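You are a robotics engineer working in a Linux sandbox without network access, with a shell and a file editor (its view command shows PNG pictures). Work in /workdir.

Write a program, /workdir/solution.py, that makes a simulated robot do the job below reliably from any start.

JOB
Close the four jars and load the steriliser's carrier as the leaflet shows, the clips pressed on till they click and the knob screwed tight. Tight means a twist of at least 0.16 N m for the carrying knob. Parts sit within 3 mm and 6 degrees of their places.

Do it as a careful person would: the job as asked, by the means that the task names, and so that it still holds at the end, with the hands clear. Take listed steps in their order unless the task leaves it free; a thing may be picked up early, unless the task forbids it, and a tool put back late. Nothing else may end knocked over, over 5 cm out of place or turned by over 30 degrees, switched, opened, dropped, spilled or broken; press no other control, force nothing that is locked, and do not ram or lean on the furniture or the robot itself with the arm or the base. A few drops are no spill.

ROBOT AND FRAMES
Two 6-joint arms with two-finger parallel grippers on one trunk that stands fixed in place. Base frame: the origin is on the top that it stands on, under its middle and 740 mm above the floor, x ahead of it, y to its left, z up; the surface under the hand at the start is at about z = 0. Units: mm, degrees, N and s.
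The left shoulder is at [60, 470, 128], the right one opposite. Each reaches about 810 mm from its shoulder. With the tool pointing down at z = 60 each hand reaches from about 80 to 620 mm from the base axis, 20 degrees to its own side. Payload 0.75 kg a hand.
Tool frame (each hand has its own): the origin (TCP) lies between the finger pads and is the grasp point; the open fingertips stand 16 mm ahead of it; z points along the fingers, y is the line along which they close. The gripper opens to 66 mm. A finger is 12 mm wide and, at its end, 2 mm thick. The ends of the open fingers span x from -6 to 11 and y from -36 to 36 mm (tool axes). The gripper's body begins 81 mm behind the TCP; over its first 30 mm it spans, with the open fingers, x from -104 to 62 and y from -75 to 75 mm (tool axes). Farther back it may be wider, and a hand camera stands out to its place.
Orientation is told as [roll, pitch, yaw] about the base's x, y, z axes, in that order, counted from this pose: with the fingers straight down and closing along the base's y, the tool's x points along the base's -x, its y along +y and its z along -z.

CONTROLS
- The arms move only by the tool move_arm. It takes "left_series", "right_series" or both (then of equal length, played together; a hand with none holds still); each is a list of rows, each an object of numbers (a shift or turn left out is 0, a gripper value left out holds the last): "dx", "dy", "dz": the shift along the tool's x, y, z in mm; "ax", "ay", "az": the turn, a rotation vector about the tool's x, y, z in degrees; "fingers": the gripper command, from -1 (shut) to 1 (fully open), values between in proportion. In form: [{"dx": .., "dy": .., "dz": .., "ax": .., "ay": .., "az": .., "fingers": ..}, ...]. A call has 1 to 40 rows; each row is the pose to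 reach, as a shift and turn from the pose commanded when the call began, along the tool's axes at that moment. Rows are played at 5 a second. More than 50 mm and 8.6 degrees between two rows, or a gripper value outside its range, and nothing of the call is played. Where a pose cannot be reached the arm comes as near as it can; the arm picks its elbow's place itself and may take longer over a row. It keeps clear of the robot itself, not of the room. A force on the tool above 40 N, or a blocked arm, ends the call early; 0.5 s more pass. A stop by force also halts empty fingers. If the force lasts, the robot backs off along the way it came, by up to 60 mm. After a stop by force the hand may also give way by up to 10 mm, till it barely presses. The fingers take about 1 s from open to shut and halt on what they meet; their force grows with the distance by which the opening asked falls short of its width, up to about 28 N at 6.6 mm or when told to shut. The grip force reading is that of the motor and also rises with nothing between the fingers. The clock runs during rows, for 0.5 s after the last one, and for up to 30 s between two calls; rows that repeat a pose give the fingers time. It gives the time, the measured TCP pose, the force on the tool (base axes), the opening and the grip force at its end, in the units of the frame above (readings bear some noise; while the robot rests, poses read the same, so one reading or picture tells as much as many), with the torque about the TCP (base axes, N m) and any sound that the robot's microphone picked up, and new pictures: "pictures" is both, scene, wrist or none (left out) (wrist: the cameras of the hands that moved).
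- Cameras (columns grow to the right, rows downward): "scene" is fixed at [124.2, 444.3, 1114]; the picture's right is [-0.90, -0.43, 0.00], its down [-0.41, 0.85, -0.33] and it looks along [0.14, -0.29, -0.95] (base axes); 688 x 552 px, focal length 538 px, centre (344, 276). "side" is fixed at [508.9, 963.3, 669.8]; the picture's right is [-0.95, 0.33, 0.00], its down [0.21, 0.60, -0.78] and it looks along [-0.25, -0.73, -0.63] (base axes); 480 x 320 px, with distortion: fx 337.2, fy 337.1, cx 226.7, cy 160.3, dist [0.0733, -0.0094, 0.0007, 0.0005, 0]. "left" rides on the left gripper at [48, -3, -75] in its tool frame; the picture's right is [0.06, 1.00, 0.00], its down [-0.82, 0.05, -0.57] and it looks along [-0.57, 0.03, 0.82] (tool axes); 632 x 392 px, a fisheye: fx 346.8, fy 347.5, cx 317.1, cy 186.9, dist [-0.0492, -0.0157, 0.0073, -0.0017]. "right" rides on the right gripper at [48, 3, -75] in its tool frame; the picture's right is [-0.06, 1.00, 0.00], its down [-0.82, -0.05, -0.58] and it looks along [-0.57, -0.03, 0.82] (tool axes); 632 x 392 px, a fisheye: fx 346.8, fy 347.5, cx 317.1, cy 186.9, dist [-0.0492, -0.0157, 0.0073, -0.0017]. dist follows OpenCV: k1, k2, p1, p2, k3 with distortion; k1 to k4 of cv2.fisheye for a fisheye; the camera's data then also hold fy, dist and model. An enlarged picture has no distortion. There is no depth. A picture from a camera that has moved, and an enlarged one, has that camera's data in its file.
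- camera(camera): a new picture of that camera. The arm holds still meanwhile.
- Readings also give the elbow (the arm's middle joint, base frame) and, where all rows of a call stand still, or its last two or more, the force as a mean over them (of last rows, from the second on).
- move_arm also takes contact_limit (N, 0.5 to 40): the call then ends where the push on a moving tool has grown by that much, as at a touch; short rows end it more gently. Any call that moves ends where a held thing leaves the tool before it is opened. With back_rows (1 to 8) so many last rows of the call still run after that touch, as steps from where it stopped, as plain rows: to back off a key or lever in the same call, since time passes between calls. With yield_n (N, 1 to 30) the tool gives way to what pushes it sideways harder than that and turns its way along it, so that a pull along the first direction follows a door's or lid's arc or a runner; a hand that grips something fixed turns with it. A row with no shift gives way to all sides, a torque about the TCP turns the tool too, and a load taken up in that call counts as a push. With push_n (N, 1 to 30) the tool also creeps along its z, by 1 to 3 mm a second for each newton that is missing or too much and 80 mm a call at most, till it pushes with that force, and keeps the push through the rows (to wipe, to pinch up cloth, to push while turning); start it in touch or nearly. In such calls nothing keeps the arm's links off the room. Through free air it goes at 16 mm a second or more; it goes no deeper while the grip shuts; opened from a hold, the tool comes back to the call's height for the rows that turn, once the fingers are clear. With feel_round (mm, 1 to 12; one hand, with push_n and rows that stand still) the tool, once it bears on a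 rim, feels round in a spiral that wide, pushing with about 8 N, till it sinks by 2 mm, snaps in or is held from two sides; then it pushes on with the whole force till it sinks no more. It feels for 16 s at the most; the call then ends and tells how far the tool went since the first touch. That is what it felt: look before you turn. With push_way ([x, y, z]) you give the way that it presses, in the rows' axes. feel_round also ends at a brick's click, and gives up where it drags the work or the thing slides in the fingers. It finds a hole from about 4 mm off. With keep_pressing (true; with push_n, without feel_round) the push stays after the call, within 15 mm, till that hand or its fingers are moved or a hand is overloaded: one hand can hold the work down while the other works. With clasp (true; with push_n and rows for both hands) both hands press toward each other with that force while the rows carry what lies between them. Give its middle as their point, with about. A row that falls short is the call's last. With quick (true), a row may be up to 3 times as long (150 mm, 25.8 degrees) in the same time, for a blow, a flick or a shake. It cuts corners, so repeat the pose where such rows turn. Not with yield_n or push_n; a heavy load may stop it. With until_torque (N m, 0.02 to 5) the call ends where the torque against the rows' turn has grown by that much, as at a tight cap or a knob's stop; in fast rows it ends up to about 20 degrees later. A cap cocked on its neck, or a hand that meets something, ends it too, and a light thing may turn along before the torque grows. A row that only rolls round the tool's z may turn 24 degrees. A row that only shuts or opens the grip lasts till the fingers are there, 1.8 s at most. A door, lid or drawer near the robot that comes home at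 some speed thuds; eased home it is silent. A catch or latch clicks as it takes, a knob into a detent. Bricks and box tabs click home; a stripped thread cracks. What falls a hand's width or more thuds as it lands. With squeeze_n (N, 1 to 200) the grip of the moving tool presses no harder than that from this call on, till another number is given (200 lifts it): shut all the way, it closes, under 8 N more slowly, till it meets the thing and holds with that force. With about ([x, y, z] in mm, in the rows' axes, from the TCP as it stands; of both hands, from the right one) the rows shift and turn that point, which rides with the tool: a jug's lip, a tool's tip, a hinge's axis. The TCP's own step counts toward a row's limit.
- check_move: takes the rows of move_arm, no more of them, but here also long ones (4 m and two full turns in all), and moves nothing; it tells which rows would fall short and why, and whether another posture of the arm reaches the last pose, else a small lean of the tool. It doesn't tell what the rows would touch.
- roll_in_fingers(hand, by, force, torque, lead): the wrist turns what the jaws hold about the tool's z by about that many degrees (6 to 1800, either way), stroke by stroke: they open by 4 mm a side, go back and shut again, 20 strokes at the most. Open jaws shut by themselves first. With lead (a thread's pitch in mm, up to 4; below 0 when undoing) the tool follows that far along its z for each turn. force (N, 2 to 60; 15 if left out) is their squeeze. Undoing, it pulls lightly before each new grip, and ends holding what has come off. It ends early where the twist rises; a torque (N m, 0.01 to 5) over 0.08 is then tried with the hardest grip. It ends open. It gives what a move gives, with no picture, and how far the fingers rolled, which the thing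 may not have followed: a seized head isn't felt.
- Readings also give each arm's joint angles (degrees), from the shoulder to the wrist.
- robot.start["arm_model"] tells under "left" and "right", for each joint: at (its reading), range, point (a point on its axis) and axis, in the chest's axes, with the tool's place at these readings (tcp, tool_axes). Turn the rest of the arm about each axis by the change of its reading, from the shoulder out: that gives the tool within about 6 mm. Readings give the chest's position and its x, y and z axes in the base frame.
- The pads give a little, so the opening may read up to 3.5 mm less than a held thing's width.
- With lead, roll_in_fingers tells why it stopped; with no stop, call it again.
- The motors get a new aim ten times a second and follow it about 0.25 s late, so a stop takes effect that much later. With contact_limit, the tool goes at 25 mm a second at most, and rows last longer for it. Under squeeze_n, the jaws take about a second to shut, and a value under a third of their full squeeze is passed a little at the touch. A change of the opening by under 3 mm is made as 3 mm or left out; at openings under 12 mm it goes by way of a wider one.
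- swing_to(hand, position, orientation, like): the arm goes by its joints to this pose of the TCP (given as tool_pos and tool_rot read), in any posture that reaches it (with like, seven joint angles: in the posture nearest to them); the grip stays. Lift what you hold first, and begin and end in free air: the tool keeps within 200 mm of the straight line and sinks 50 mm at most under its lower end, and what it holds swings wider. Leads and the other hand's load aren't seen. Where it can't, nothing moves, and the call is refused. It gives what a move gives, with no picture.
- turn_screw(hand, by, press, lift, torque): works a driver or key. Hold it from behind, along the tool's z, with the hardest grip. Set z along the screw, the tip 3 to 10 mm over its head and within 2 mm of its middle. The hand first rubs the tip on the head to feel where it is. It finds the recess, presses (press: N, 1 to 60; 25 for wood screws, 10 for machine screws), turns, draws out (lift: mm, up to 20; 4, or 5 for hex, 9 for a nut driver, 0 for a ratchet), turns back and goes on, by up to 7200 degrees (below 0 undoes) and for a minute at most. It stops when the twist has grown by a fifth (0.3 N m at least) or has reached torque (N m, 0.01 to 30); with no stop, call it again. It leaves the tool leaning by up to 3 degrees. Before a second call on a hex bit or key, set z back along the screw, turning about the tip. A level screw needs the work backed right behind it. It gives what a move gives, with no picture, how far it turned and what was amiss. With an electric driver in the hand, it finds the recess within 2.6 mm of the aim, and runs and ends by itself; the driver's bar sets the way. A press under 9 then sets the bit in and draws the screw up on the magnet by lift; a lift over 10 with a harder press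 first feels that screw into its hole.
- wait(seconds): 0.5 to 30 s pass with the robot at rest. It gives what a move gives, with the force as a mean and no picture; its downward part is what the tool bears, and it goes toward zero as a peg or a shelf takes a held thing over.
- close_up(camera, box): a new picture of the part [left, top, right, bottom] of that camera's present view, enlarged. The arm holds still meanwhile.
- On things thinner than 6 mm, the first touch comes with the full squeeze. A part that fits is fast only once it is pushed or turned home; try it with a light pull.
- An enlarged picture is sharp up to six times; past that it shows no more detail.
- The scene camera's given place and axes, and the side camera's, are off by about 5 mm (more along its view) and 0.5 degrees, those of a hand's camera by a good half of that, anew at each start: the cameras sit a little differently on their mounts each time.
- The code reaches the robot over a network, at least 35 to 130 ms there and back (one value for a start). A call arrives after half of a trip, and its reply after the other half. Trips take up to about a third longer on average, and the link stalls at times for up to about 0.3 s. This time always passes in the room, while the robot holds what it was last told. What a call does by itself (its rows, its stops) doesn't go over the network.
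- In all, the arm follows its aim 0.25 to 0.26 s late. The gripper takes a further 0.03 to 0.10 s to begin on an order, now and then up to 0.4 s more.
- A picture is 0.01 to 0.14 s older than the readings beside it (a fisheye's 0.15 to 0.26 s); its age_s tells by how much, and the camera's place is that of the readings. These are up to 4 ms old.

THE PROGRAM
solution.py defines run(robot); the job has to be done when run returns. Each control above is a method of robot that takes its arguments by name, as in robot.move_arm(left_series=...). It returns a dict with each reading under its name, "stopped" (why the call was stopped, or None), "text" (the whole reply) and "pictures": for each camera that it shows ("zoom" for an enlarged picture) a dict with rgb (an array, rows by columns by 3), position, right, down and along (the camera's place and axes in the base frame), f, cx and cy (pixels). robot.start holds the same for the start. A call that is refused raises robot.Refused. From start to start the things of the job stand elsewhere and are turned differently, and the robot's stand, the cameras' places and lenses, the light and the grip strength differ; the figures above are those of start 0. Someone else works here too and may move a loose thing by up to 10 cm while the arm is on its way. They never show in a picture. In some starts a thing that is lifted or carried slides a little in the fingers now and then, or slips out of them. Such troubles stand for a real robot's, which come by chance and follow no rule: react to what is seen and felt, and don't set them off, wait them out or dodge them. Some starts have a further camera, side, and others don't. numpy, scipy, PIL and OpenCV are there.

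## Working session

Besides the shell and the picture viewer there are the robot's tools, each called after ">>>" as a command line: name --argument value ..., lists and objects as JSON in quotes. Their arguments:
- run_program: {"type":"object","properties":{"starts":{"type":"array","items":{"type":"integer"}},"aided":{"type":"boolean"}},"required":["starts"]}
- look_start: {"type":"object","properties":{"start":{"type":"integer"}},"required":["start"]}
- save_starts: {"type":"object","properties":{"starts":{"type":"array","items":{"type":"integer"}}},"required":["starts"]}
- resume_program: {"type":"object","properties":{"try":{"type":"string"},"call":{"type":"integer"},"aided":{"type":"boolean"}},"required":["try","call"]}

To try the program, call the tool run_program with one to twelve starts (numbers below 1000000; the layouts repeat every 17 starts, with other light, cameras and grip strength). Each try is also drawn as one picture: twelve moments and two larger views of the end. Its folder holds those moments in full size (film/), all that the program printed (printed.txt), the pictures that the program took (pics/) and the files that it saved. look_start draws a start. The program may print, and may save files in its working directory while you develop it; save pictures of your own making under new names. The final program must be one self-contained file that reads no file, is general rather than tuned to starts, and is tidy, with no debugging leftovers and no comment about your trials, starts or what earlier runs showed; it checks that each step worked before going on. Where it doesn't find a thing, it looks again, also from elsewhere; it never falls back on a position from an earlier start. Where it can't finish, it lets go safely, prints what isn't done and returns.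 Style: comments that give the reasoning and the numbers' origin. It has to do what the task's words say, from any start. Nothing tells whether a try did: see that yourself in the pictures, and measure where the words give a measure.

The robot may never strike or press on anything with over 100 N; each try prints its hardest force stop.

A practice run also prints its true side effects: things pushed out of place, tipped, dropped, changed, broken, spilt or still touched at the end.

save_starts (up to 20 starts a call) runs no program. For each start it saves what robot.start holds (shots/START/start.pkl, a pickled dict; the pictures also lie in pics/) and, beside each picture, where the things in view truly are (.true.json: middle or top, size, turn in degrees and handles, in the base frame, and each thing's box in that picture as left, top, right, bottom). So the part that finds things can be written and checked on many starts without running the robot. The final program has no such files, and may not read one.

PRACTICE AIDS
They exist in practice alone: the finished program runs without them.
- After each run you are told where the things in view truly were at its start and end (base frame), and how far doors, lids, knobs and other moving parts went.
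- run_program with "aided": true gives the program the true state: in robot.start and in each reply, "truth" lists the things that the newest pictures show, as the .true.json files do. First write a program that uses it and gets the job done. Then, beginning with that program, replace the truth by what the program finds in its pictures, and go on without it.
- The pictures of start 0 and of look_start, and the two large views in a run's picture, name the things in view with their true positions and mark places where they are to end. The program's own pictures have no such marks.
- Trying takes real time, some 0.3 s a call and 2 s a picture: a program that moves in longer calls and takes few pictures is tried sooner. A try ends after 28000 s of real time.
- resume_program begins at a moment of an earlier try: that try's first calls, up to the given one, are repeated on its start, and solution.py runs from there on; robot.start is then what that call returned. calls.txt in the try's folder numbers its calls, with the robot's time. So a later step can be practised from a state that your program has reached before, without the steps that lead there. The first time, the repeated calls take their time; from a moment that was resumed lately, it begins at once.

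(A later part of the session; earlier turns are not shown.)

View /workdir/runs/002_start4/film.png

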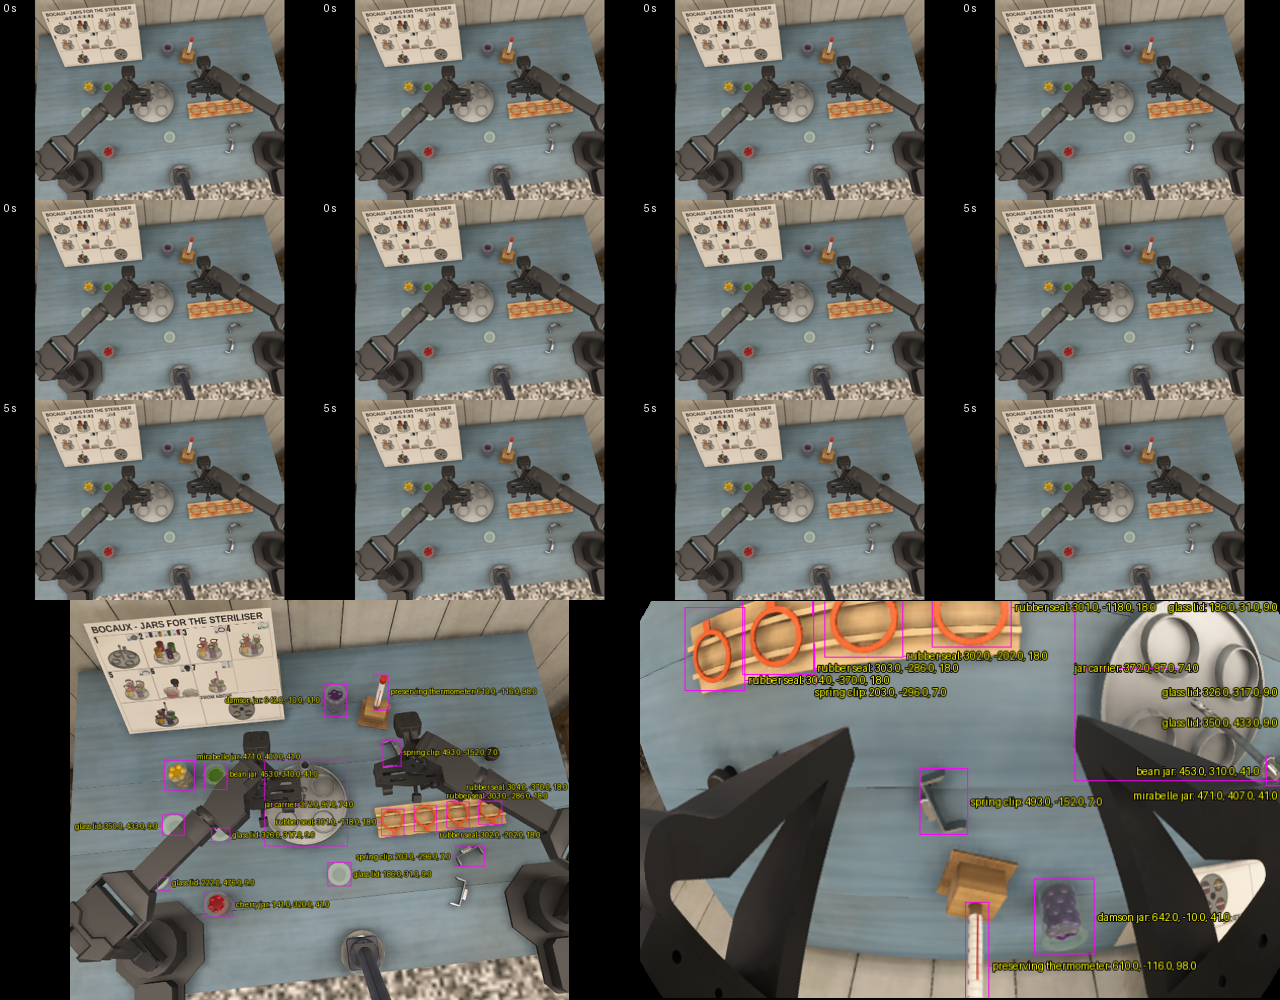

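View /workdir/runs/002_start4/z_a.png

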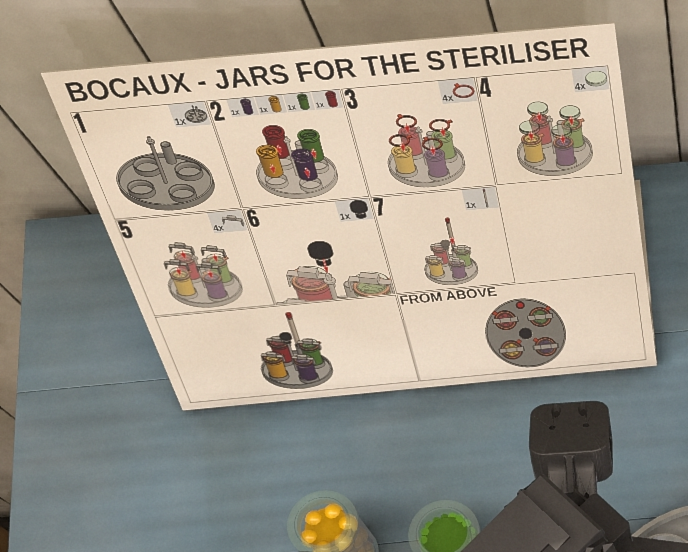

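```bash
cd /workdir; cat > mont.py <<'E'
import sys
from PIL import Image
out=sys.argv[1]; cols=int(sys.argv[2]); sc=float(sys.argv[3]); fs=sys.argv[4:]
ims=[Image.open(f).convert('RGB') for f in fs]
ims=[i.resize((int(i.width*sc),int(i.height*sc)),Image.LANCZOS) for i in ims]
w=max(i.width for i in ims);h=max(i.height for i in ims)
W=Image.new('RGB',(w*cols,h*((len(ims)+cols-1)//cols)))
for k,i in enumerate(ims): W.paste(i,((k%cols)*w,(k//cols)*h))
W.save(out)
E
cd runs/002_start4; python3 ../../mont.py /tmp/a.png 3 1 z_b.png z_c.png z_d.png z_e.png z_f.png z_g.png;  python3 ../../mont.py /tmp/b.png 3 1 z_h.png z_rack.png z_clips.png z_therm.png z_knob.png z_jars.png z_lid.png z_car.png
```

```text
(no output)
```

View /tmp/a.png

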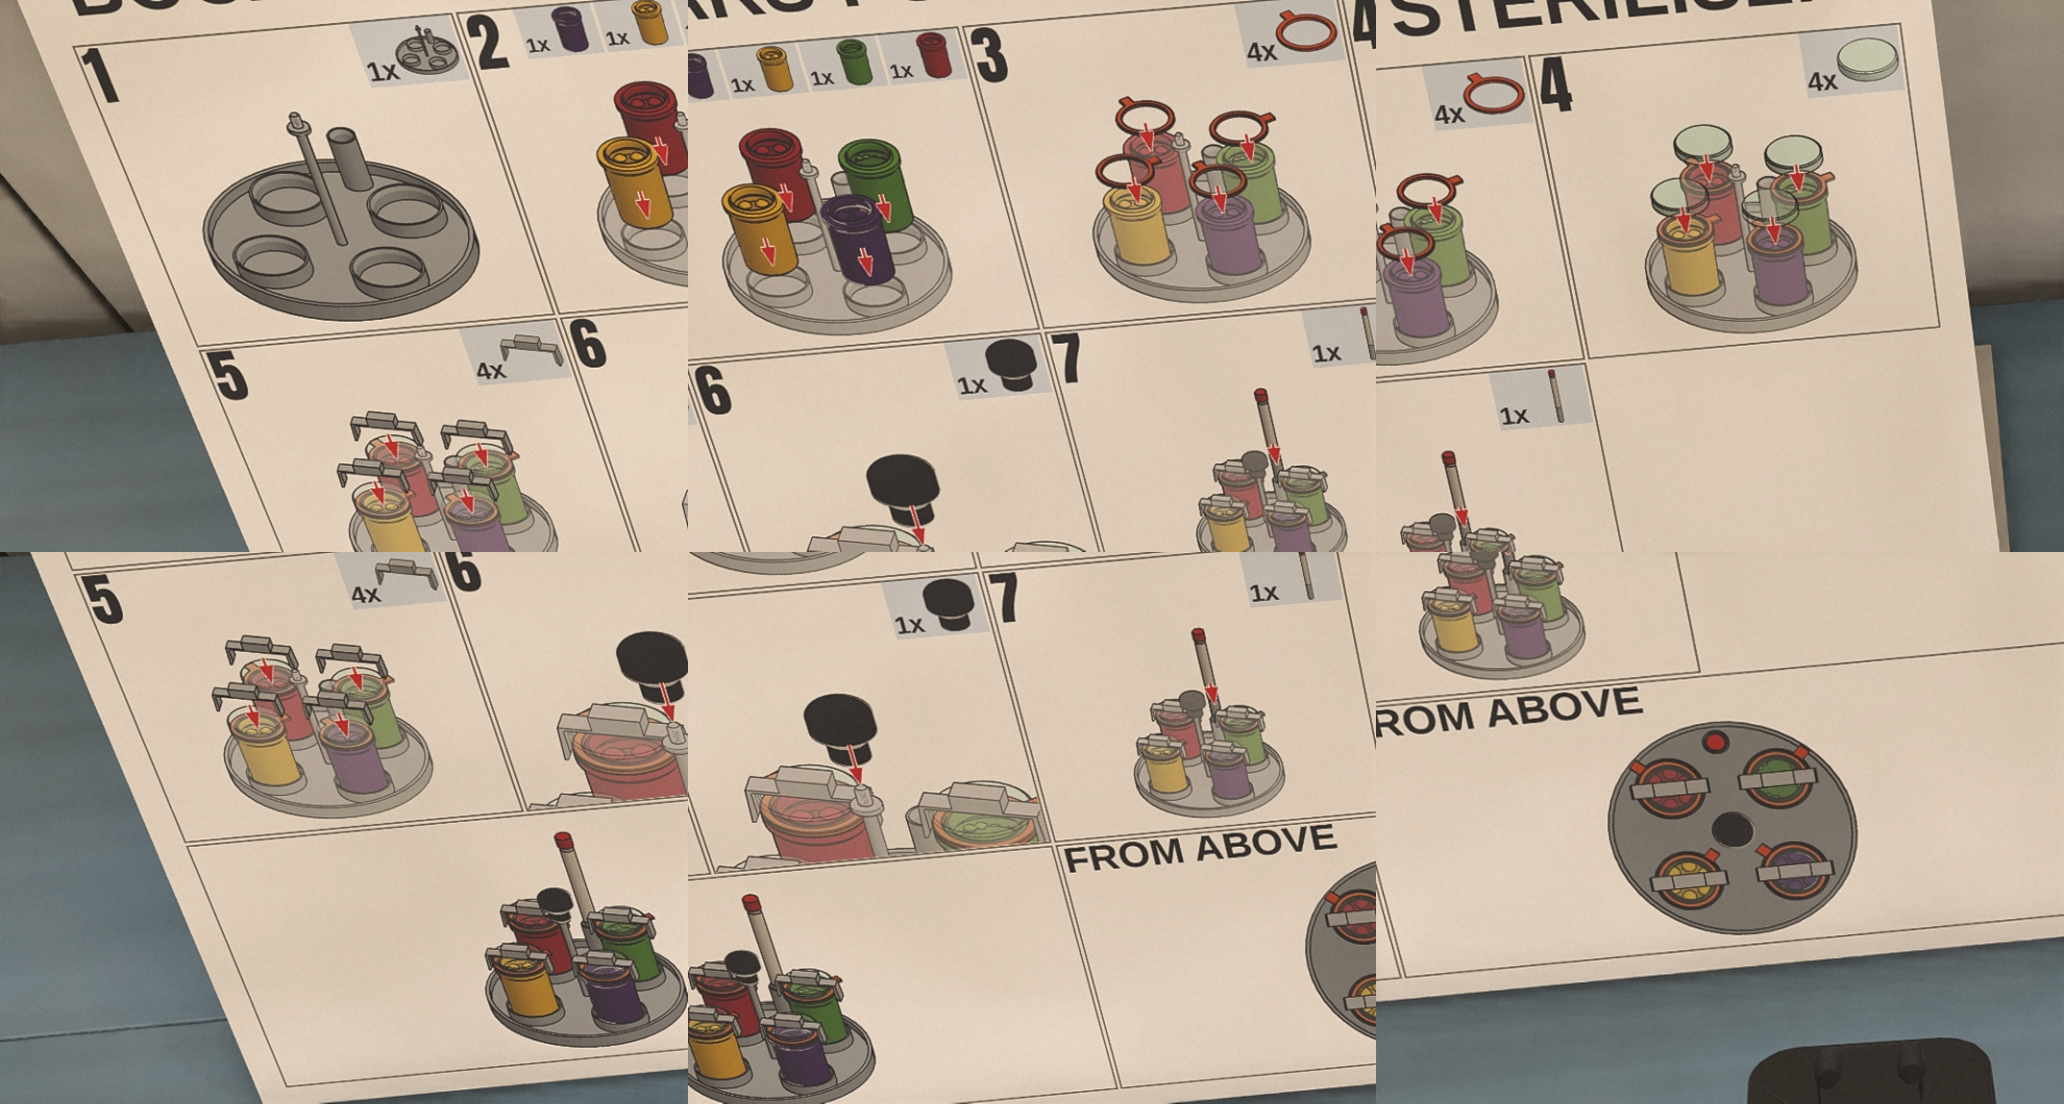

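View /tmp/b.png

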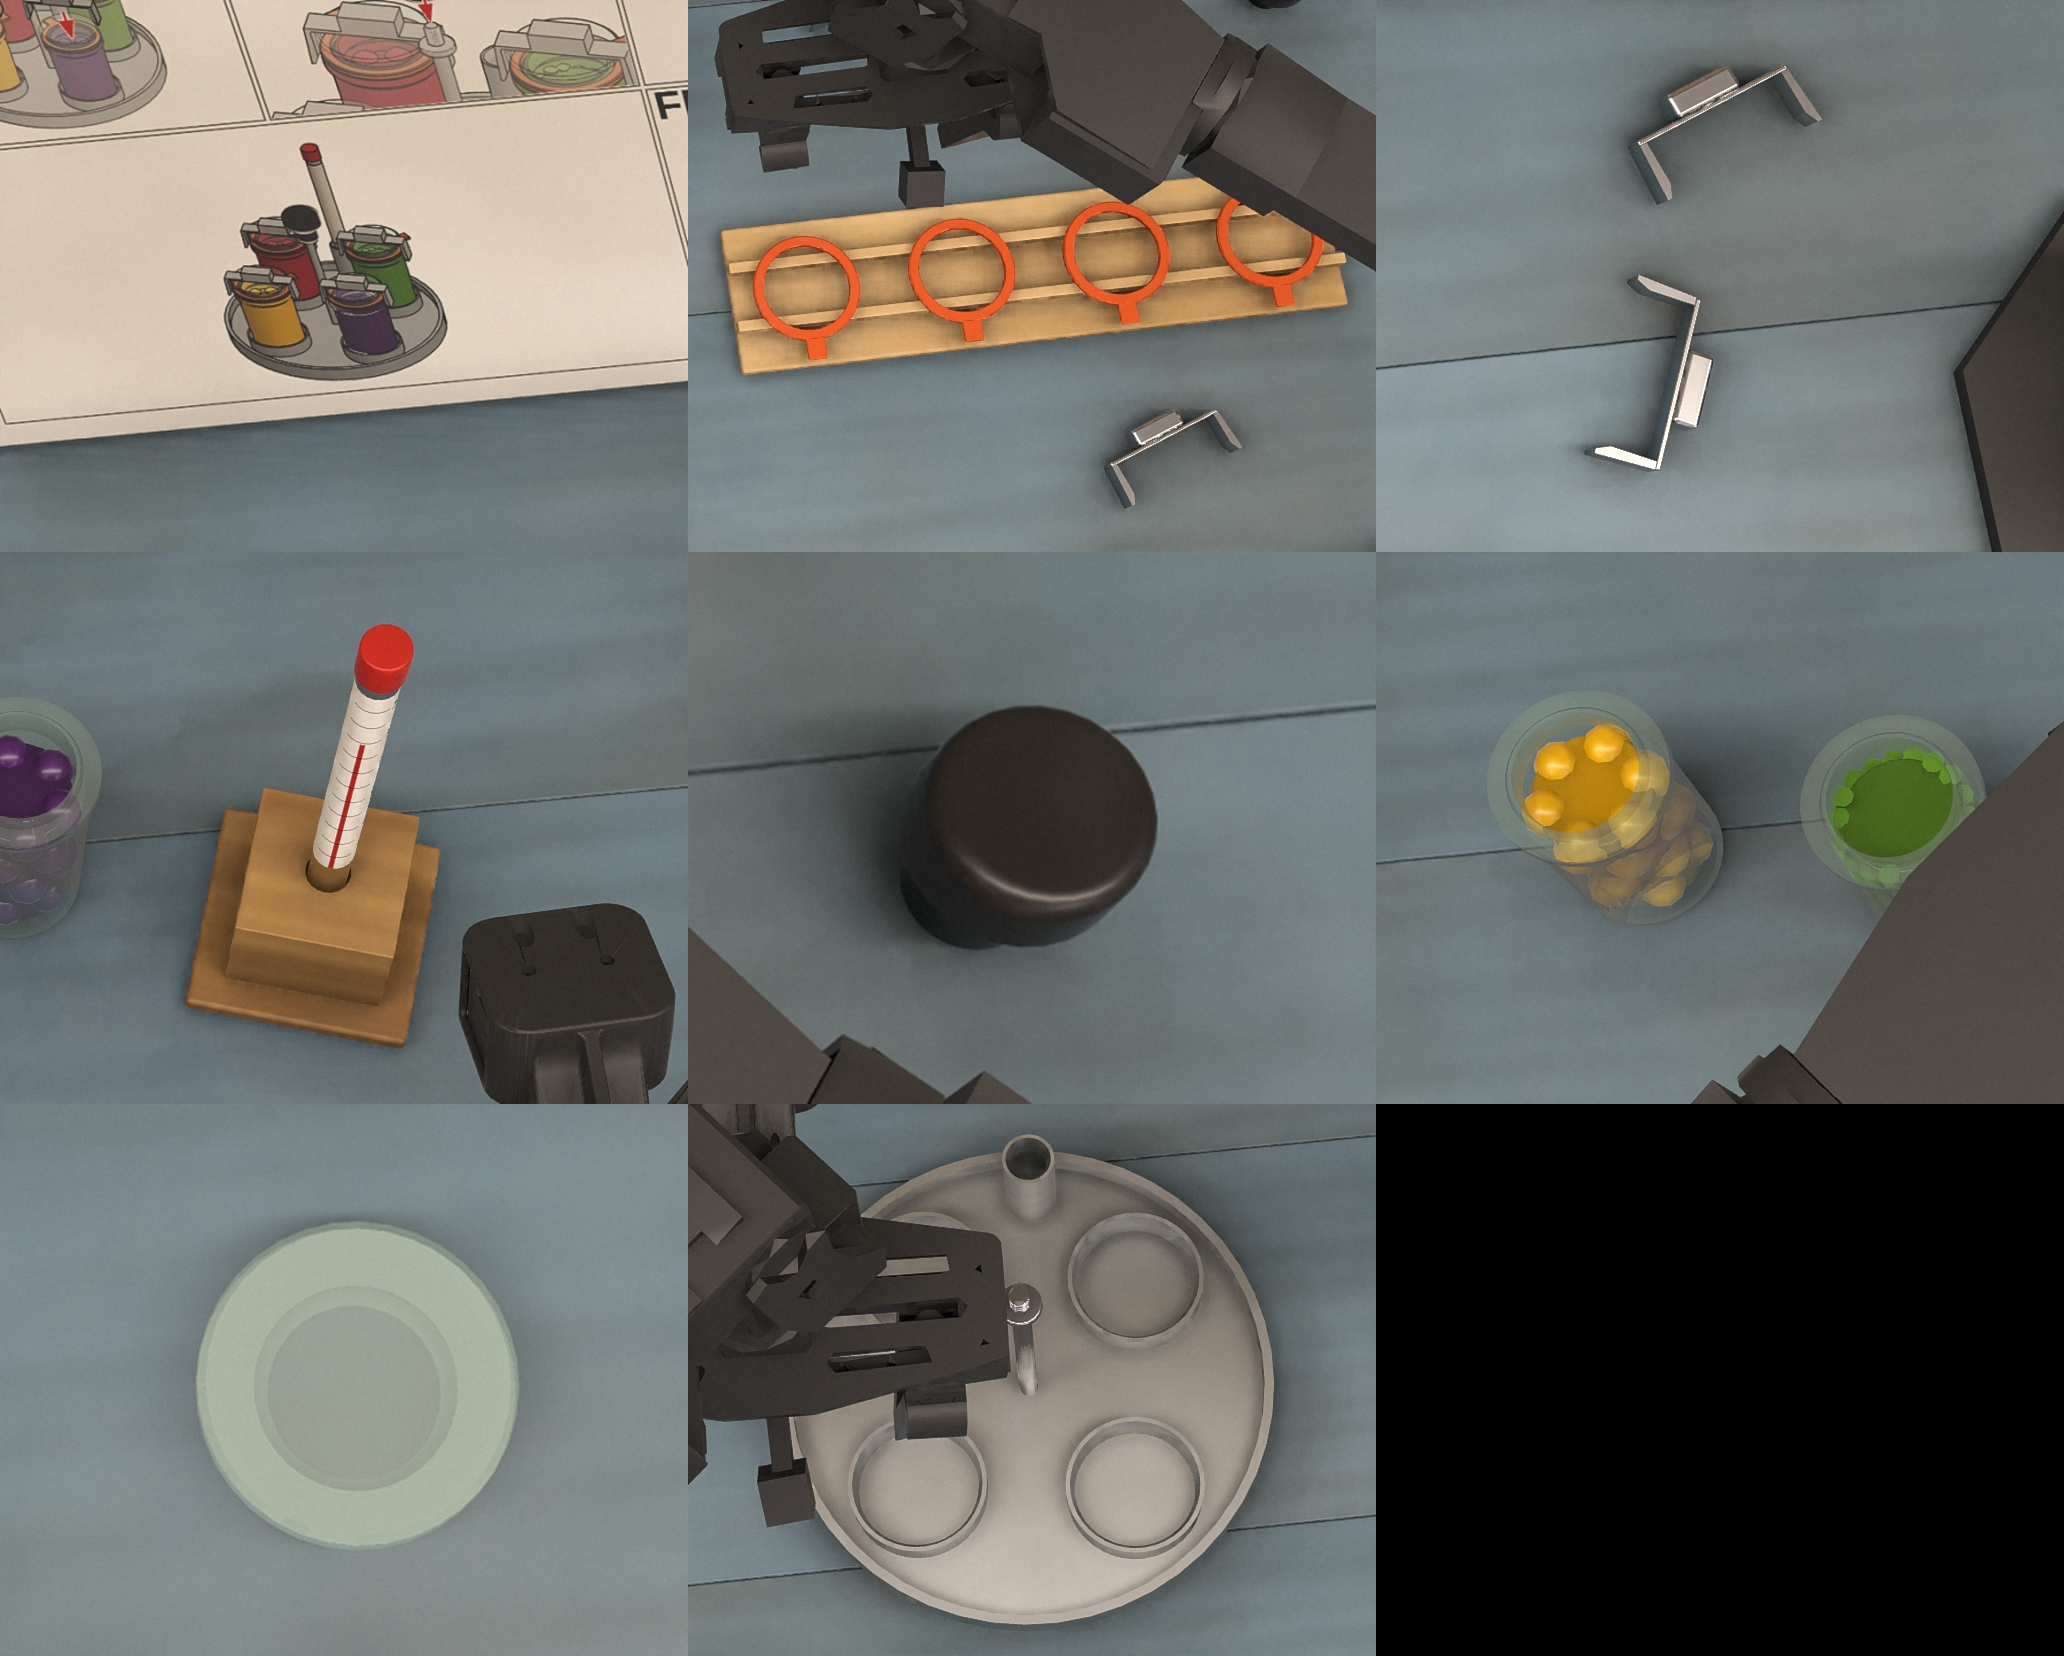

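```bash
cd /workdir; python3 -c "
import json,glob,pickle,numpy as np
for s in range(17):
    T={}
    for f in glob.glob(f'shots/{s}/pics/*.true.json'):
        for t in json.load(open(f))['things']:
            T[(t['name'],tuple(t['centre']))]=t
    d=pickle.load(open(f'shots/{s}/start.pkl','rb'))
    p=d['pictures']['scene']
    print(s,'cam',p['position'],p['f'],list(d['pictures'].keys()), d['left_tool_pos'],d['right_tool_pos'])
    by={}
    for (n,c),t in T.items(): by.setdefault(n.split()[-1],[]).append((int(c[0]),int(c[1]),int(t['yaw'])) if 'jar' not in n[3:] and 'lid' not in n else (int(c[0]),int(c[1])))
    by['seal']=sorted(by['seal'],key=lambda a:a[1])[::3]
    print('   ',by)
print({t['name']:(t['size'],t['foot_top_z']) for s in range(17) for f in glob.glob(f'shots/{s}/pics/*.true.json') for t in json.load(open(f))['things']})
print({(t['name'],t['tilt']) for s in range(17) for f in glob.glob(f'shots/{s}/pics/*.true.json') for t in json.load(open(f))['things']})
" | sed 's/, /,/g'; grep -o "'name': '[a-z ]*'" runs/002_start4/printed.txt | sort | uniq -c; cat runs/002_start4/pics/013_zoom.json
```

```text
0 cam [ 124.2  444.3 1114. ] 538.3 ['scene','right','left','side'] [335.4,249.5,269.2] [339.5,-95.6,243.3]
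    {'carrier': [(374,45,-92)],'jar': [(193,301),(488,333),(474,588),(554,74)],'seal': [(214,-389,178),(223,-137,178)],'lid': [(552,182),(178,41),(425,451),(209,419)],'thermometer': [(573,-157,-92)],'clip': [(649,-237,86),(551,-19,-44)]}
1 cam [ -24.7  242.7 1153.7] 537.7 ['scene','right','left','side'] [332.4,117.6,258.2] [366.1,-198.7,217.9]
    {'carrier': [(189,20,168)],'jar': [(491,249),(441,21),(262,522),(480,412)],'seal': [(245,-445,180),(246,-193,180)],'lid': [(432,152),(45,261),(184,273),(347,313)],'thermometer': [(568,-118,-87)],'clip': [(77,-177,-4),(453,-485,175)]}
2 cam [   6.7  107.9 1180.3] 554.7 ['scene','right','left','side'] [344.0,76.7,216.2] [318.5,-150.9,246.2]
    {'carrier': [(395,-51,-89)],'jar': [(403,212),(203,-9),(399,389),(267,240)],'seal': [(285,-491,-180),(283,-239,-180)],'lid': [(330,116),(172,246),(527,275),(208,424)],'thermometer': [(509,-225,-105)],'clip': [(581,-41,-123),(387,-320,153)]}
3 cam [   4.3  172.1 1124.6] 539.2 ['scene','right','left','side'] [292.9,198.2,269.0] [349.0,-54.1,215.3]
    {'carrier': [(347,91,-88)],'jar': [(232,567),(138,280),(365,589),(410,491)],'seal': [(189,-352,170),(232,-103,170)],'lid': [(458,374),(432,288),(309,258),(239,391)],'thermometer': [(491,-96,-92)],'clip': [(192,0,-108),(618,0,-87)]}
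4 cam [  67.3   91.7 1117.9] 614.4 ['scene','right','left','side'] [306.0,176.4,244.3] [331.9,-118.7,216.4]
    {'carrier': [(372,97,-96)],'jar': [(141,320),(453,310),(471,407),(642,-10)],'seal': [(304,-370,-179),(301,-118,-179)],'lid': [(186,31),(326,317),(222,476),(350,433)],'thermometer': [(610,-116,-108)],'clip': [(203,-296,111),(493,-152,17)]}
5 cam [ 496.9  -48.  1326.8] 588.8 ['scene','right','left','side'] [325.8,356.4,322.6] [398.7,-600.8,205.7]
    {'carrier': [(368,65,-84)],'jar': [(150,674),(351,425),(422,273),(222,353)],'seal': [(276,-389,179),(280,-137,179)],'lid': [(620,37),(319,269),(462,365),(461,597)],'thermometer': [(548,-176,-104)],'clip': [(605,-65,58),(412,-146,-123)]}
6 cam [ 290.6  329.  1132.4] 459.2 ['scene','right','left','side'] [375.2,182.0,216.9] [318.6,-152.3,263.7]
    {'carrier': [(345,53,-91)],'jar': [(299,354),(549,52),(440,543),(174,166)],'seal': [(207,-403,179),(213,-152,179)],'lid': [(371,255),(56,232),(397,444),(302,503)],'thermometer': [(591,-75,-104)],'clip': [(165,-36,128),(378,-176,5)]}
7 cam [ 531.6 -105.7 1526.7] 739.1 ['scene','right','left','side'] [331.9,118.9,217.1] [332.3,-118.1,216.3]
    {'carrier': [(410,13,-92)],'jar': [(451,220),(441,322),(465,499),(594,17)],'seal': [(271,-448,180),(272,-196,180)],'lid': [(345,290),(187,123),(207,214),(340,182)],'thermometer': [(618,-137,-91)],'clip': [(698,-325,-66),(179,20,-126)]}
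8 cam [ 138.1  139.9 1158.2] 536.9 ['scene','right','left','side'] [403.0,377.3,246.9] [288.2,-13.2,215.4]
    {'carrier': [(383,57,-91)],'jar': [(469,520),(423,282),(449,602),(206,286)],'seal': [(300,-379,-175),(276,-128,-175)],'lid': [(412,399),(518,291),(200,119),(317,529)],'thermometer': [(554,-121,-90)],'clip': [(433,-124,35),(154,-23,-81)]}
9 cam [ -59.6  280.9 1141.1] 582.8 ['scene','right','left','side'] [303.5,180.8,272.9] [280.3,-69.3,268.7]
    {'carrier': [(390,50,-90)],'jar': [(424,514),(148,192),(518,327),(361,337)],'seal': [(180,-265,176),(197,-13,176)],'lid': [(312,224),(514,219),(206,99),(526,462)],'thermometer': [(555,-121,-101)],'clip': [(618,49,-179),(644,-17,5)]}
10 cam [  61.9  129.2 1265.3] 589.1 ['scene','right','left','side'] [372.9,186.4,216.7] [338.8,-96.9,216.0]
    {'carrier': [(340,0,-90)],'jar': [(364,403),(141,217),(479,512),(514,-40)],'seal': [(236,-442,179),(243,-190,179)],'lid': [(162,120),(308,555),(415,209),(162,340)],'thermometer': [(357,-196,-106)],'clip': [(87,-129,161),(410,-313,-117)]}
11 cam [ -41.8 -102.4 1098.9] 538.4 ['scene','right','left','side'] [395.9,469.5,269.0] [333.9,-338.3,274.6]
    {'carrier': [(390,-50,-90)],'jar': [(284,204),(325,102),(207,348),(446,255)],'seal': [(243,-490,-169),(195,-242,-169)],'lid': [(187,-109),(351,435),(428,152),(159,46)],'thermometer': [(581,-211,-120)],'clip': [(627,-89,13),(615,-319,-162)]}
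12 cam [  90.7  269.8 1112.1] 485.3 ['scene','right','left','side'] [356.9,215.4,218.3] [340.5,-89.1,216.9]
    {'carrier': [(343,39,-1)],'jar': [(442,546),(461,317),(536,223),(322,330)],'seal': [(284,-391,-179),(280,-140,-179)],'lid': [(543,-72),(120,300),(403,220),(267,499)],'thermometer': [(533,-165,-88)],'clip': [(615,8,164),(113,-121,-75)]}
13 cam [ -32.1  343.1 1466.1] 758.3 ['scene','right','left','side'] [326.6,132.1,237.5] [326.8,-132.3,216.7]
    {'carrier': [(390,50,-90)],'jar': [(442,525),(428,222),(129,240),(426,415)],'seal': [(282,-369,-177),(270,-117,-177)],'lid': [(428,320),(202,509),(301,302),(222,197)],'thermometer': [(396,-172,-99)],'clip': [(650,-128,-135),(600,12,-116)]}
14 cam [  77.8  236.9 1087.9] 508.7 ['scene','right','left','side'] [330.1,123.9,216.3] [324.4,-138.5,240.9]
    {'carrier': [(327,-4,-93)],'jar': [(54,149),(344,197),(467,470),(316,320)],'seal': [(240,-426,-180),(240,-174,-180)],'lid': [(433,244),(269,406),(83,331),(255,199)],'thermometer': [(347,-280,-86)],'clip': [(597,-32,8),(73,-163,-157)]}
15 cam [  88.4  -68.8 1158.7] 545.2 ['scene','right','left','side'] [286.1,34.9,263.3] [318.3,-270.8,269.4]
    {'carrier': [(420,-49,-91)],'jar': [(220,66),(223,-35),(216,215),(402,307)],'seal': [(271,-489,-164),(202,-246,-164)],'lid': [(313,187),(425,517),(494,225),(244,323)],'thermometer': [(542,-304,-96)],'clip': [(574,-104,-111),(234,-112,175)]}
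16 cam [ -83.5  310.4 1436.9] 727.1 ['scene','right','left','side'] [320.8,148.4,260.4] [314.3,-160.5,217.7]
    {'carrier': [(372,24,-74)],'jar': [(461,507),(447,224),(152,335),(454,400)],'seal': [(243,-445,-178),(236,-193,-178)],'lid': [(142,43),(299,252),(126,201),(342,365)],'thermometer': [(576,-114,-130)],'clip': [(23,-301,-40),(551,-239,67)]}
{'jar carrier': ([214.0,214.0,147.0],[0.0,147.0]),'cherry jar': ([57.0,57.0,81.0],[0.0,81.0]),'rubber seal': ([68.0,57.0,4.0],[16.0,20.0]),'glass lid': ([57.0,57.0,17.0],[0.0,17.0]),'bean jar': ([57.0,57.0,81.0],[0.0,81.0]),'mirabelle jar': ([57.0,57.0,81.0],[0.0,81.0]),'damson jar': ([57.0,57.0,81.0],[0.0,81.0]),'preserving thermometer': ([17.0,17.0,184.0],[6.0,190.0]),'spring clip': ([68.0,14.0,34.0],[0.0,14.0])}
{('spring clip',90),('damson jar',0),('cherry jar',89),('rubber seal',0),('mirabelle jar',0),('cherry jar',0),('glass lid',0),('preserving thermometer',0),('jar carrier',0),('bean jar',0)}
      1 'name': 'bean jar'
      1 'name': 'cherry jar'
      1 'name': 'damson jar'
      4 'name': 'glass lid'
      1 'name': 'jar carrier'
      1 'name': 'mirabelle jar'
      1 'name': 'preserving thermometer'
      4 'name': 'rubber seal'
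      2 'name': 'spring clip'
{"position": [67.3, 91.7, 1117.9], "right": [-0.1006, -0.9949, 0.0], "down": [-0.9553, 0.0966, -0.2793], "along": [0.2779, -0.0281, -0.9602], "f": 3522.7, "cx": 1341.6, "cy": 453.7, "age_s": 0.068}
```

```bash
cd /workdir; grep -l '"tilt": 89' shots/*/pics/*.true.json; python3 -c "
import json
for s in range(17):
  for t in json.load(open(f'shots/{s}/pics/000_scene.true.json'))['things']:
    if t['tilt']==89: print(s,t)
"; python3 mont.py /tmp/a.png 2 1.4 shots/5/pics/000_scene.png shots/5/pics/000_side.png shots/5/pics/000_left.png shots/5/pics/000_right.png
```

```text
shots/5/pics/000_left.true.json
shots/5/pics/000_right.true.json
shots/5/pics/000_scene.true.json
shots/5/pics/000_side.true.json
5 {'name': 'cherry jar', 'centre': [150.0, 674.0, 25.0], 'size': [57.0, 57.0, 81.0], 'yaw': 165.0, 'tilt': 89, 'foot_top_z': [-8.0, 58.0], 'box': [495, 71, 518, 94]}
```

View /tmp/a.png

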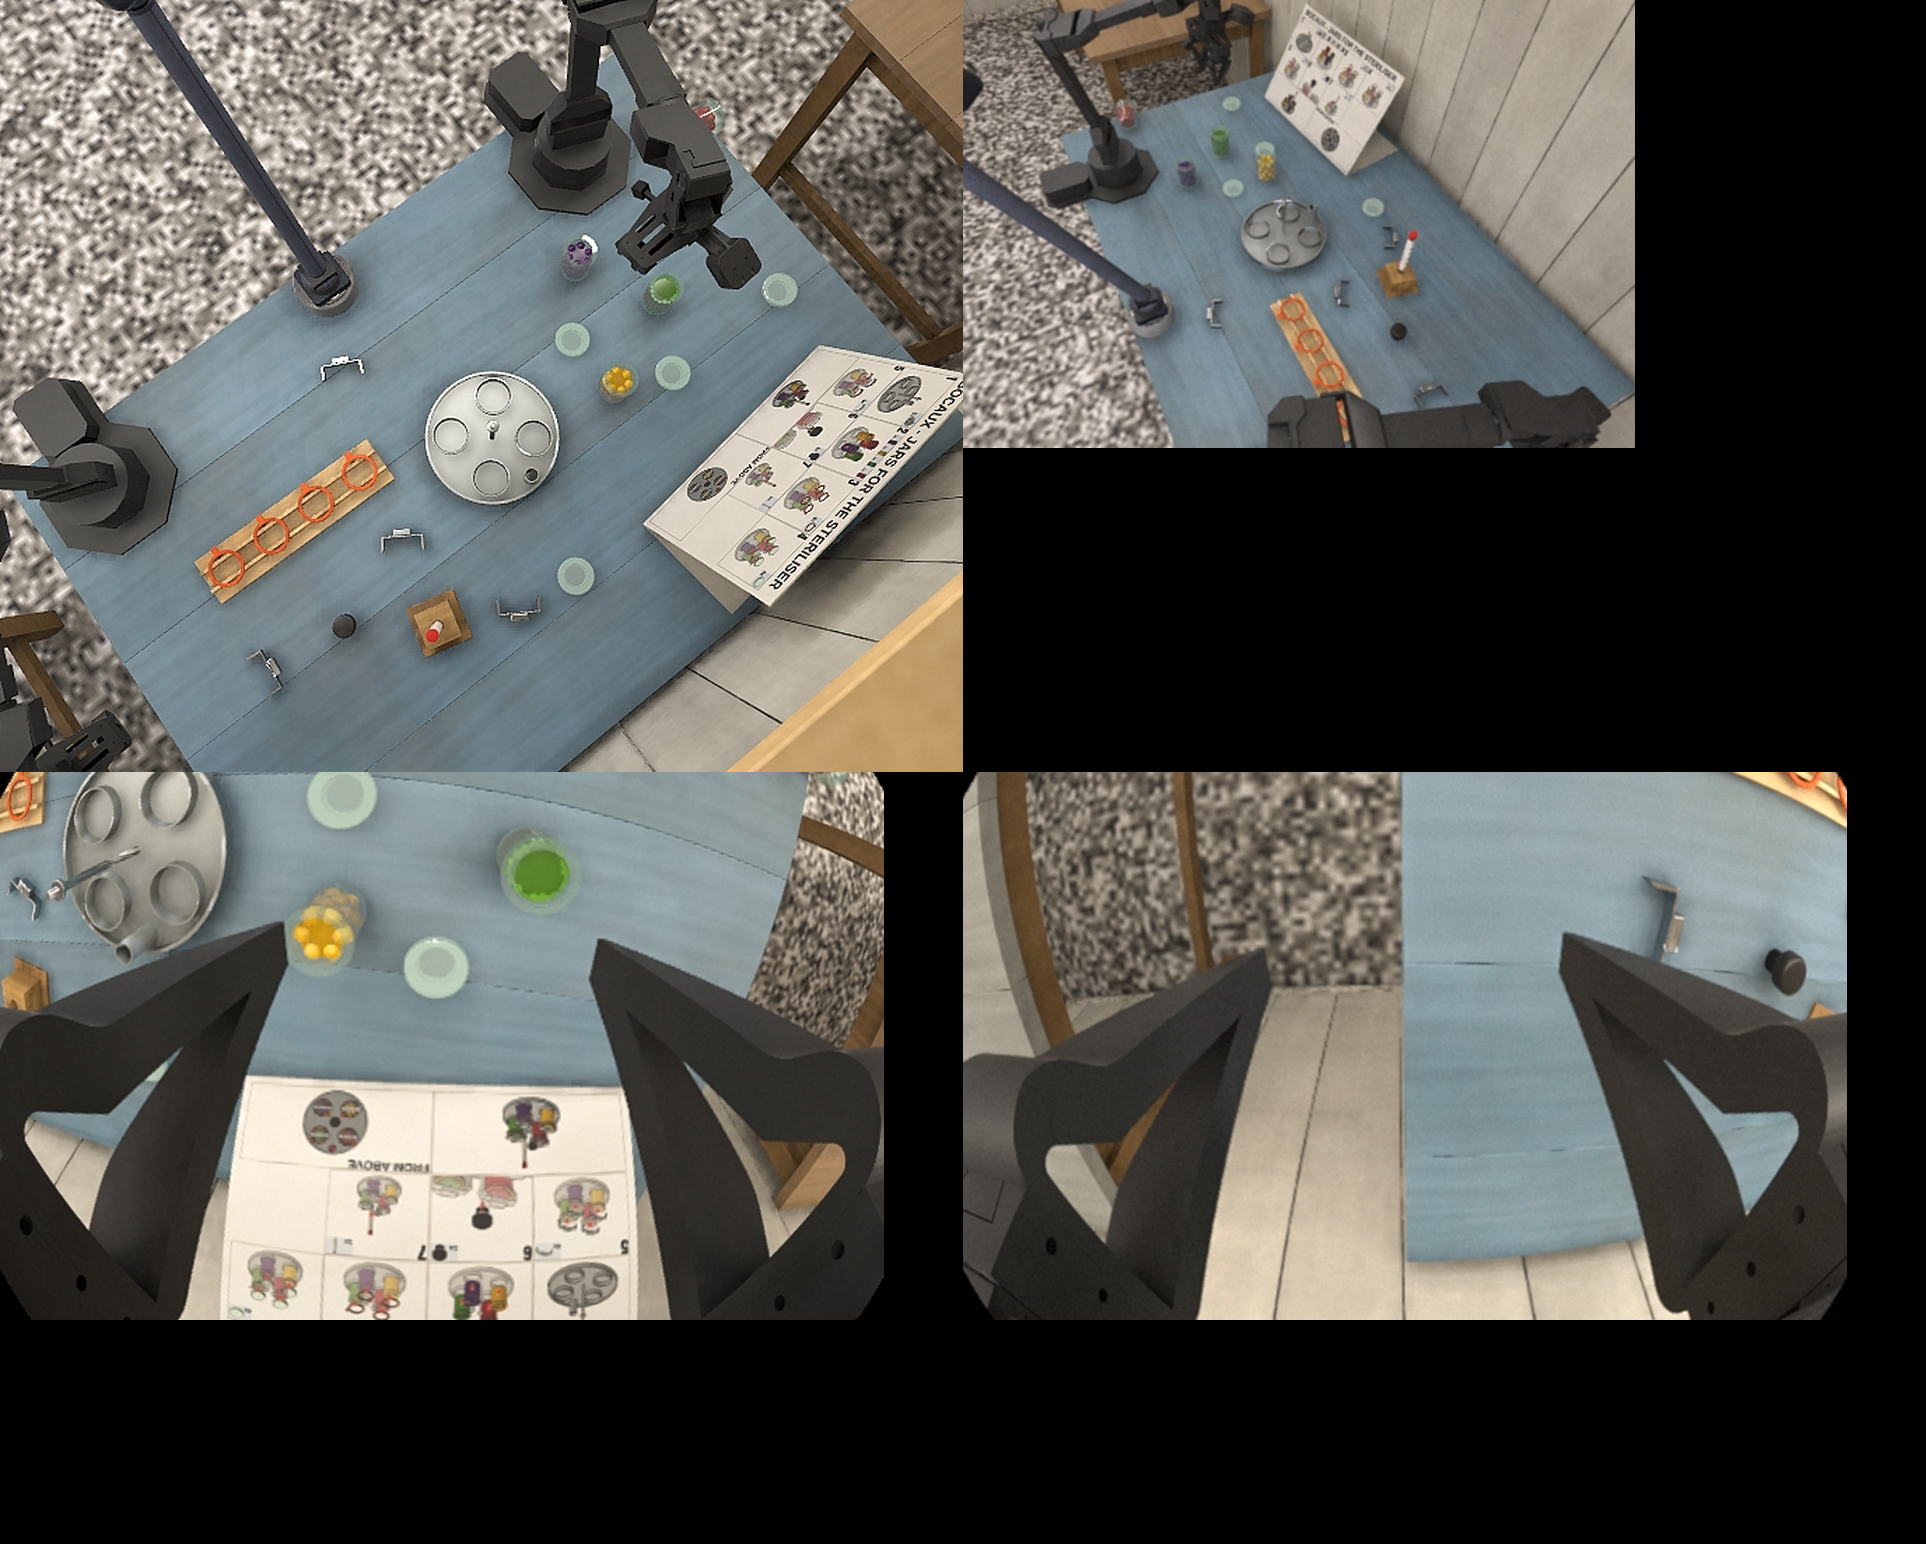

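```bash
cd /workdir; cat > solution.py <<'E'
import numpy as np
from PIL import Image
def run(robot):
    print([t for t in robot.start['truth'] if 'cherry' in t['name']])
    r=robot.wait(seconds=3)
    r=robot.camera(camera='scene')
    print([t for t in r['truth'] if 'cherry' in t['name']])
E
```

```text
(no output)
```

>>> run_program --starts '[5,22]' --aided true

```text
start 5: the program ran to its end; ended at 4 s after 2 calls; force stops 0; side effects: none; picture: runs/003_start5/film.png
truly, at the start (base frame, mm): jar carrier middle [368.0, 65.0, 74.0], turned -84.0 degrees; cherry jar middle [150.0, 674.0, 25.0], turned 165.0 degrees; rubber seal middle [280.0, -137.0, 18.0], turned 179.0 degrees; glass lid middle [620.0, 37.0, 9.0], turned 156.0 degrees; bean jar middle [351.0, 425.0, 41.0], turned -17.0 degrees; rubber seal middle [279.0, -221.0, 18.0], turned 179.0 degrees; glass lid middle [319.0, 269.0, 9.0], turned 84.0 degrees; mirabelle jar middle [422.0, 273.0, 41.0], turned -107.0 degrees; rubber seal middle [278.0, -305.0, 18.0], turned 179.0 degrees; glass lid middle [462.0, 365.0, 9.0], turned 61.0 degrees; damson jar middle [222.0, 353.0, 41.0], turned -132.0 degrees; rubber seal middle [276.0, -389.0, 18.0], turned 179.0 degrees; glass lid middle [461.0, 597.0, 9.0], turned -166.0 degrees; preserving thermometer middle [548.0, -176.0, 98.0], turned -104.0 degrees; spring clip middle [605.0, -65.0, 7.0], turned 58.0 degrees; spring clip middle [412.0, -146.0, 7.0], turned -123.0 degrees
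truly, at the end (base frame, mm): jar carrier middle [368.0, 65.0, 74.0], turned -84.0 degrees; cherry jar middle [150.0, 674.0, 25.0], turned 165.0 degrees; rubber seal middle [280.0, -137.0, 18.0], turned 179.0 degrees; glass lid middle [620.0, 37.0, 9.0], turned 156.0 degrees; bean jar middle [351.0, 425.0, 41.0], turned -17.0 degrees; rubber seal middle [279.0, -221.0, 18.0], turned 179.0 degrees; glass lid middle [319.0, 269.0, 9.0], turned 84.0 degrees; mirabelle jar middle [422.0, 273.0, 41.0], turned -107.0 degrees; rubber seal middle [278.0, -305.0, 18.0], turned 179.0 degrees; glass lid middle [462.0, 365.0, 9.0], turned 61.0 degrees; damson jar middle [222.0, 353.0, 41.0], turned -132.0 degrees; rubber seal middle [276.0, -389.0, 18.0], turned 179.0 degrees; glass lid middle [461.0, 597.0, 9.0], turned -166.0 degrees; preserving thermometer middle [548.0, -176.0, 98.0], turned -104.0 degrees; spring clip middle [605.0, -65.0, 7.0], turned 58.0 degrees; spring clip middle [412.0, -146.0, 7.0], turned -123.0 degrees
[{'name': 'cherry jar', 'centre': [150.0, 674.0, 25.0], 'size': [57.0, 57.0, 81.0], 'yaw': 165.0, 'tilt': 89, 'foot_top_z': [-8.0, 58.0]}]
[{'name': 'cherry jar', 'centre': [150.0, 674.0, 25.0], 'size': [57.0, 57.0, 81.0], 'yaw': 165.0, 'tilt': 89, 'foot_top_z': [-8.0, 58.0]}]

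start 22: the program ran to its end; ended at 4 s after 2 calls; force stops 0; side effects: none; picture: runs/003_start22/film.png
truly, at the start (base frame, mm): jar carrier middle [368.0, 65.0, 74.0], turned -84.0 degrees; cherry jar middle [150.0, 674.0, 25.0], turned 165.0 degrees; rubber seal middle [280.0, -137.0, 18.0], turned 179.0 degrees; glass lid middle [620.0, 37.0, 9.0], turned 156.0 degrees; bean jar middle [351.0, 425.0, 41.0], turned -17.0 degrees; rubber seal middle [279.0, -221.0, 18.0], turned 179.0 degrees; glass lid middle [319.0, 269.0, 9.0], turned 84.0 degrees; mirabelle jar middle [422.0, 273.0, 41.0], turned -107.0 degrees; rubber seal middle [278.0, -305.0, 18.0], turned 179.0 degrees; glass lid middle [462.0, 365.0, 9.0], turned 61.0 degrees; damson jar middle [222.0, 353.0, 41.0], turned -132.0 degrees; rubber seal middle [276.0, -389.0, 18.0], turned 179.0 degrees; glass lid middle [461.0, 597.0, 9.0], turned -166.0 degrees; preserving thermometer middle [548.0, -176.0, 98.0], turned -104.0 degrees; spring clip middle [605.0, -65.0, 7.0], turned 58.0 degrees; spring clip middle [412.0, -146.0, 7.0], turned -123.0 degrees
truly, at the end (base frame, mm): jar carrier middle [368.0, 65.0, 74.0], turned -84.0 degrees; cherry jar middle [150.0, 674.0, 25.0], turned 165.0 degrees; rubber seal middle [280.0, -137.0, 18.0], turned 179.0 degrees; glass lid middle [620.0, 37.0, 9.0], turned 156.0 degrees; bean jar middle [351.0, 425.0, 41.0], turned -17.0 degrees; rubber seal middle [279.0, -221.0, 18.0], turned 179.0 degrees; glass lid middle [319.0, 269.0, 9.0], turned 84.0 degrees; mirabelle jar middle [422.0, 273.0, 41.0], turned -107.0 degrees; rubber seal middle [278.0, -305.0, 18.0], turned 179.0 degrees; glass lid middle [462.0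, 365.0, 9.0], turned 61.0 degrees; damson jar middle [222.0, 353.0, 41.0], turned -132.0 degrees; rubber seal middle [276.0, -389.0, 18.0], turned 179.0 degrees; glass lid middle [461.0, 597.0, 9.0], turned -166.0 degrees; preserving thermometer middle [548.0, -176.0, 98.0], turned -104.0 degrees; spring clip middle [605.0, -65.0, 7.0], turned 58.0 degrees; spring clip middle [412.0, -146.0, 7.0], turned -123.0 degrees
[{'name': 'cherry jar', 'centre': [150.0, 674.0, 25.0], 'size': [57.0, 57.0, 81.0], 'yaw': 165.0, 'tilt': 89, 'foot_top_z': [-8.0, 58.0]}]
[{'name': 'cherry jar', 'centre': [150.0, 674.0, 25.0], 'size': [57.0, 57.0, 81.0], 'yaw': 165.0, 'tilt': 89, 'foot_top_z': [-8.0, 58.0]}]
```

```bash
mkdir -p /workdir/dev; cd /workdir
cat > dev/xbase.py <<'E'
import numpy as np, pickle, time
from scipy.spatial.transform import Rotation as Rot
from PIL import Image
DOWN=np.diag([-1.,1,-1])
def rpy2R(r): return Rot.from_euler('xyz',r,degrees=True).as_matrix()@DOWN
def R2rpy(R): return Rot.from_matrix(R@DOWN).as_euler('xyz',degrees=True)
def rv(v): return Rot.from_rotvec(np.radians(v)).as_matrix()
def logR(R): return np.degrees(Rot.from_matrix(R).as_rotvec())
class XArm:
    def __init__(s,robot,side,log):
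        s.robot=robot;s.side=side;s.log=log;s.r=robot.start
        s.p=np.array(s.r[side+'_tool_pos']);s.R=rpy2R(s.r[side+'_tool_rot'])
    def meas(s): return np.array(s.r[s.side+'_tool_pos']),rpy2R(s.r[s.side+'_tool_rot'])
    def rows(s,p,R,step=35,astep=7,hold=0,fingers=None):
        d=s.R.T@(np.array(p)-s.p);a=logR(s.R.T@R)
        n=int(max(1,np.ceil(np.linalg.norm(d)/step),np.ceil(np.linalg.norm(a)/astep)))
        rows=[dict(zip(('dx','dy','dz','ax','ay','az'),map(float,np.r_[d,a]*min(1,(i+1)/n)))) for i in range(n+hold)]
        if fingers is not None:
            for r in rows: r['fingers']=fingers
        return rows
    def move(s,p,R=None,step=35,astep=7,hold=0,fingers=None,**k):
        if R is None: R=s.R
        s.r=s.robot.move_arm(**{s.side+'_series':s.rows(p,R,step,astep,hold,fingers)},**k)
        s.p=np.array(p,float);s.R=R
        s.rec('move')
        return s.r
    def swing(s,p,R,**k):
        s.r=s.robot.swing_to(hand=s.side,position=[float(x) for x in p],orientation=[float(x) for x in R2rpy(R)],**k)
        s.p=np.array(p,float);s.R=R
        s.rec('swing')
        return s.r
    def rec(s,what):
        s.log.append(dict(what=what,side=s.side,p=s.p.copy(),R=s.R.copy(),r=s.r))
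    def err(s):
        p,R=s.meas()
        return np.round(p-s.p,1),np.round(logR(R@s.R.T),1)
E
cat > dev/e1.py <<'E'
def run(robot):
    log=[];out=open('out.txt','w')
    def P(*a): print(*a,file=out,flush=True)
    A=XArm(robot,'right',log)
    A.swing([330,-300,300],rpy2R([0,0,0]));P(A.r['text']);P(A.err())
    for p,r in [([330,-300,200],[0,0,0]),([330,-300,300],[0,0,0]),([400,-300,300],[0,0,0]),([330,-300,300],[0,0,0]),([330,-350,300],[0,0,0]),([330,-300,300],[0,0,0]),([330,-300,300],[0,0,90]),([330,-300,300],[0,0,0]),([330,-300,300],[0,-30,0]),([330,-300,300],[0,0,0]),([330,-300,300],[30,0,0]),([330,-300,300],[0,0,0]),([550,-200,300],[0,0,0]),([330,-300,300],[0,0,0])]:
        A.move(p,rpy2R(r));P(p,r,A.err(),A.r['right_wrist_force'],A.r['t'])
    P(A.r['text'])
    for ax in range(3):
      for sg in (1,-1):
        for i in range(8):
            d=np.zeros(3);d[ax]=sg
            A.move(A.p+d);P(A.p,A.meas()[0],A.err()[1],A.r['right_wrist_force'],A.r['right_joint angles'])
    r=robot.check_move(right_series=[dict(dz=100),dict(dx=-600)]);P(r['text']);P({k:v for k,v in r.items() if k!='text'})
    for f in (0.5,0,-0.5,-1,1):
        A.move(A.p,fingers=f,pictures='wrist');P(f,A.r['right_grip_width'],A.r['right_finger_force'],A.r['t'])
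        A.move(A.p,fingers=f,pictures='wrist');P(f,A.r['right_grip_width'],A.r['right_finger_force'],A.r['t'])
    P(A.r['text'])
E
cat dev/xbase.py dev/e1.py > solution.py
```

```text
(no output)
```

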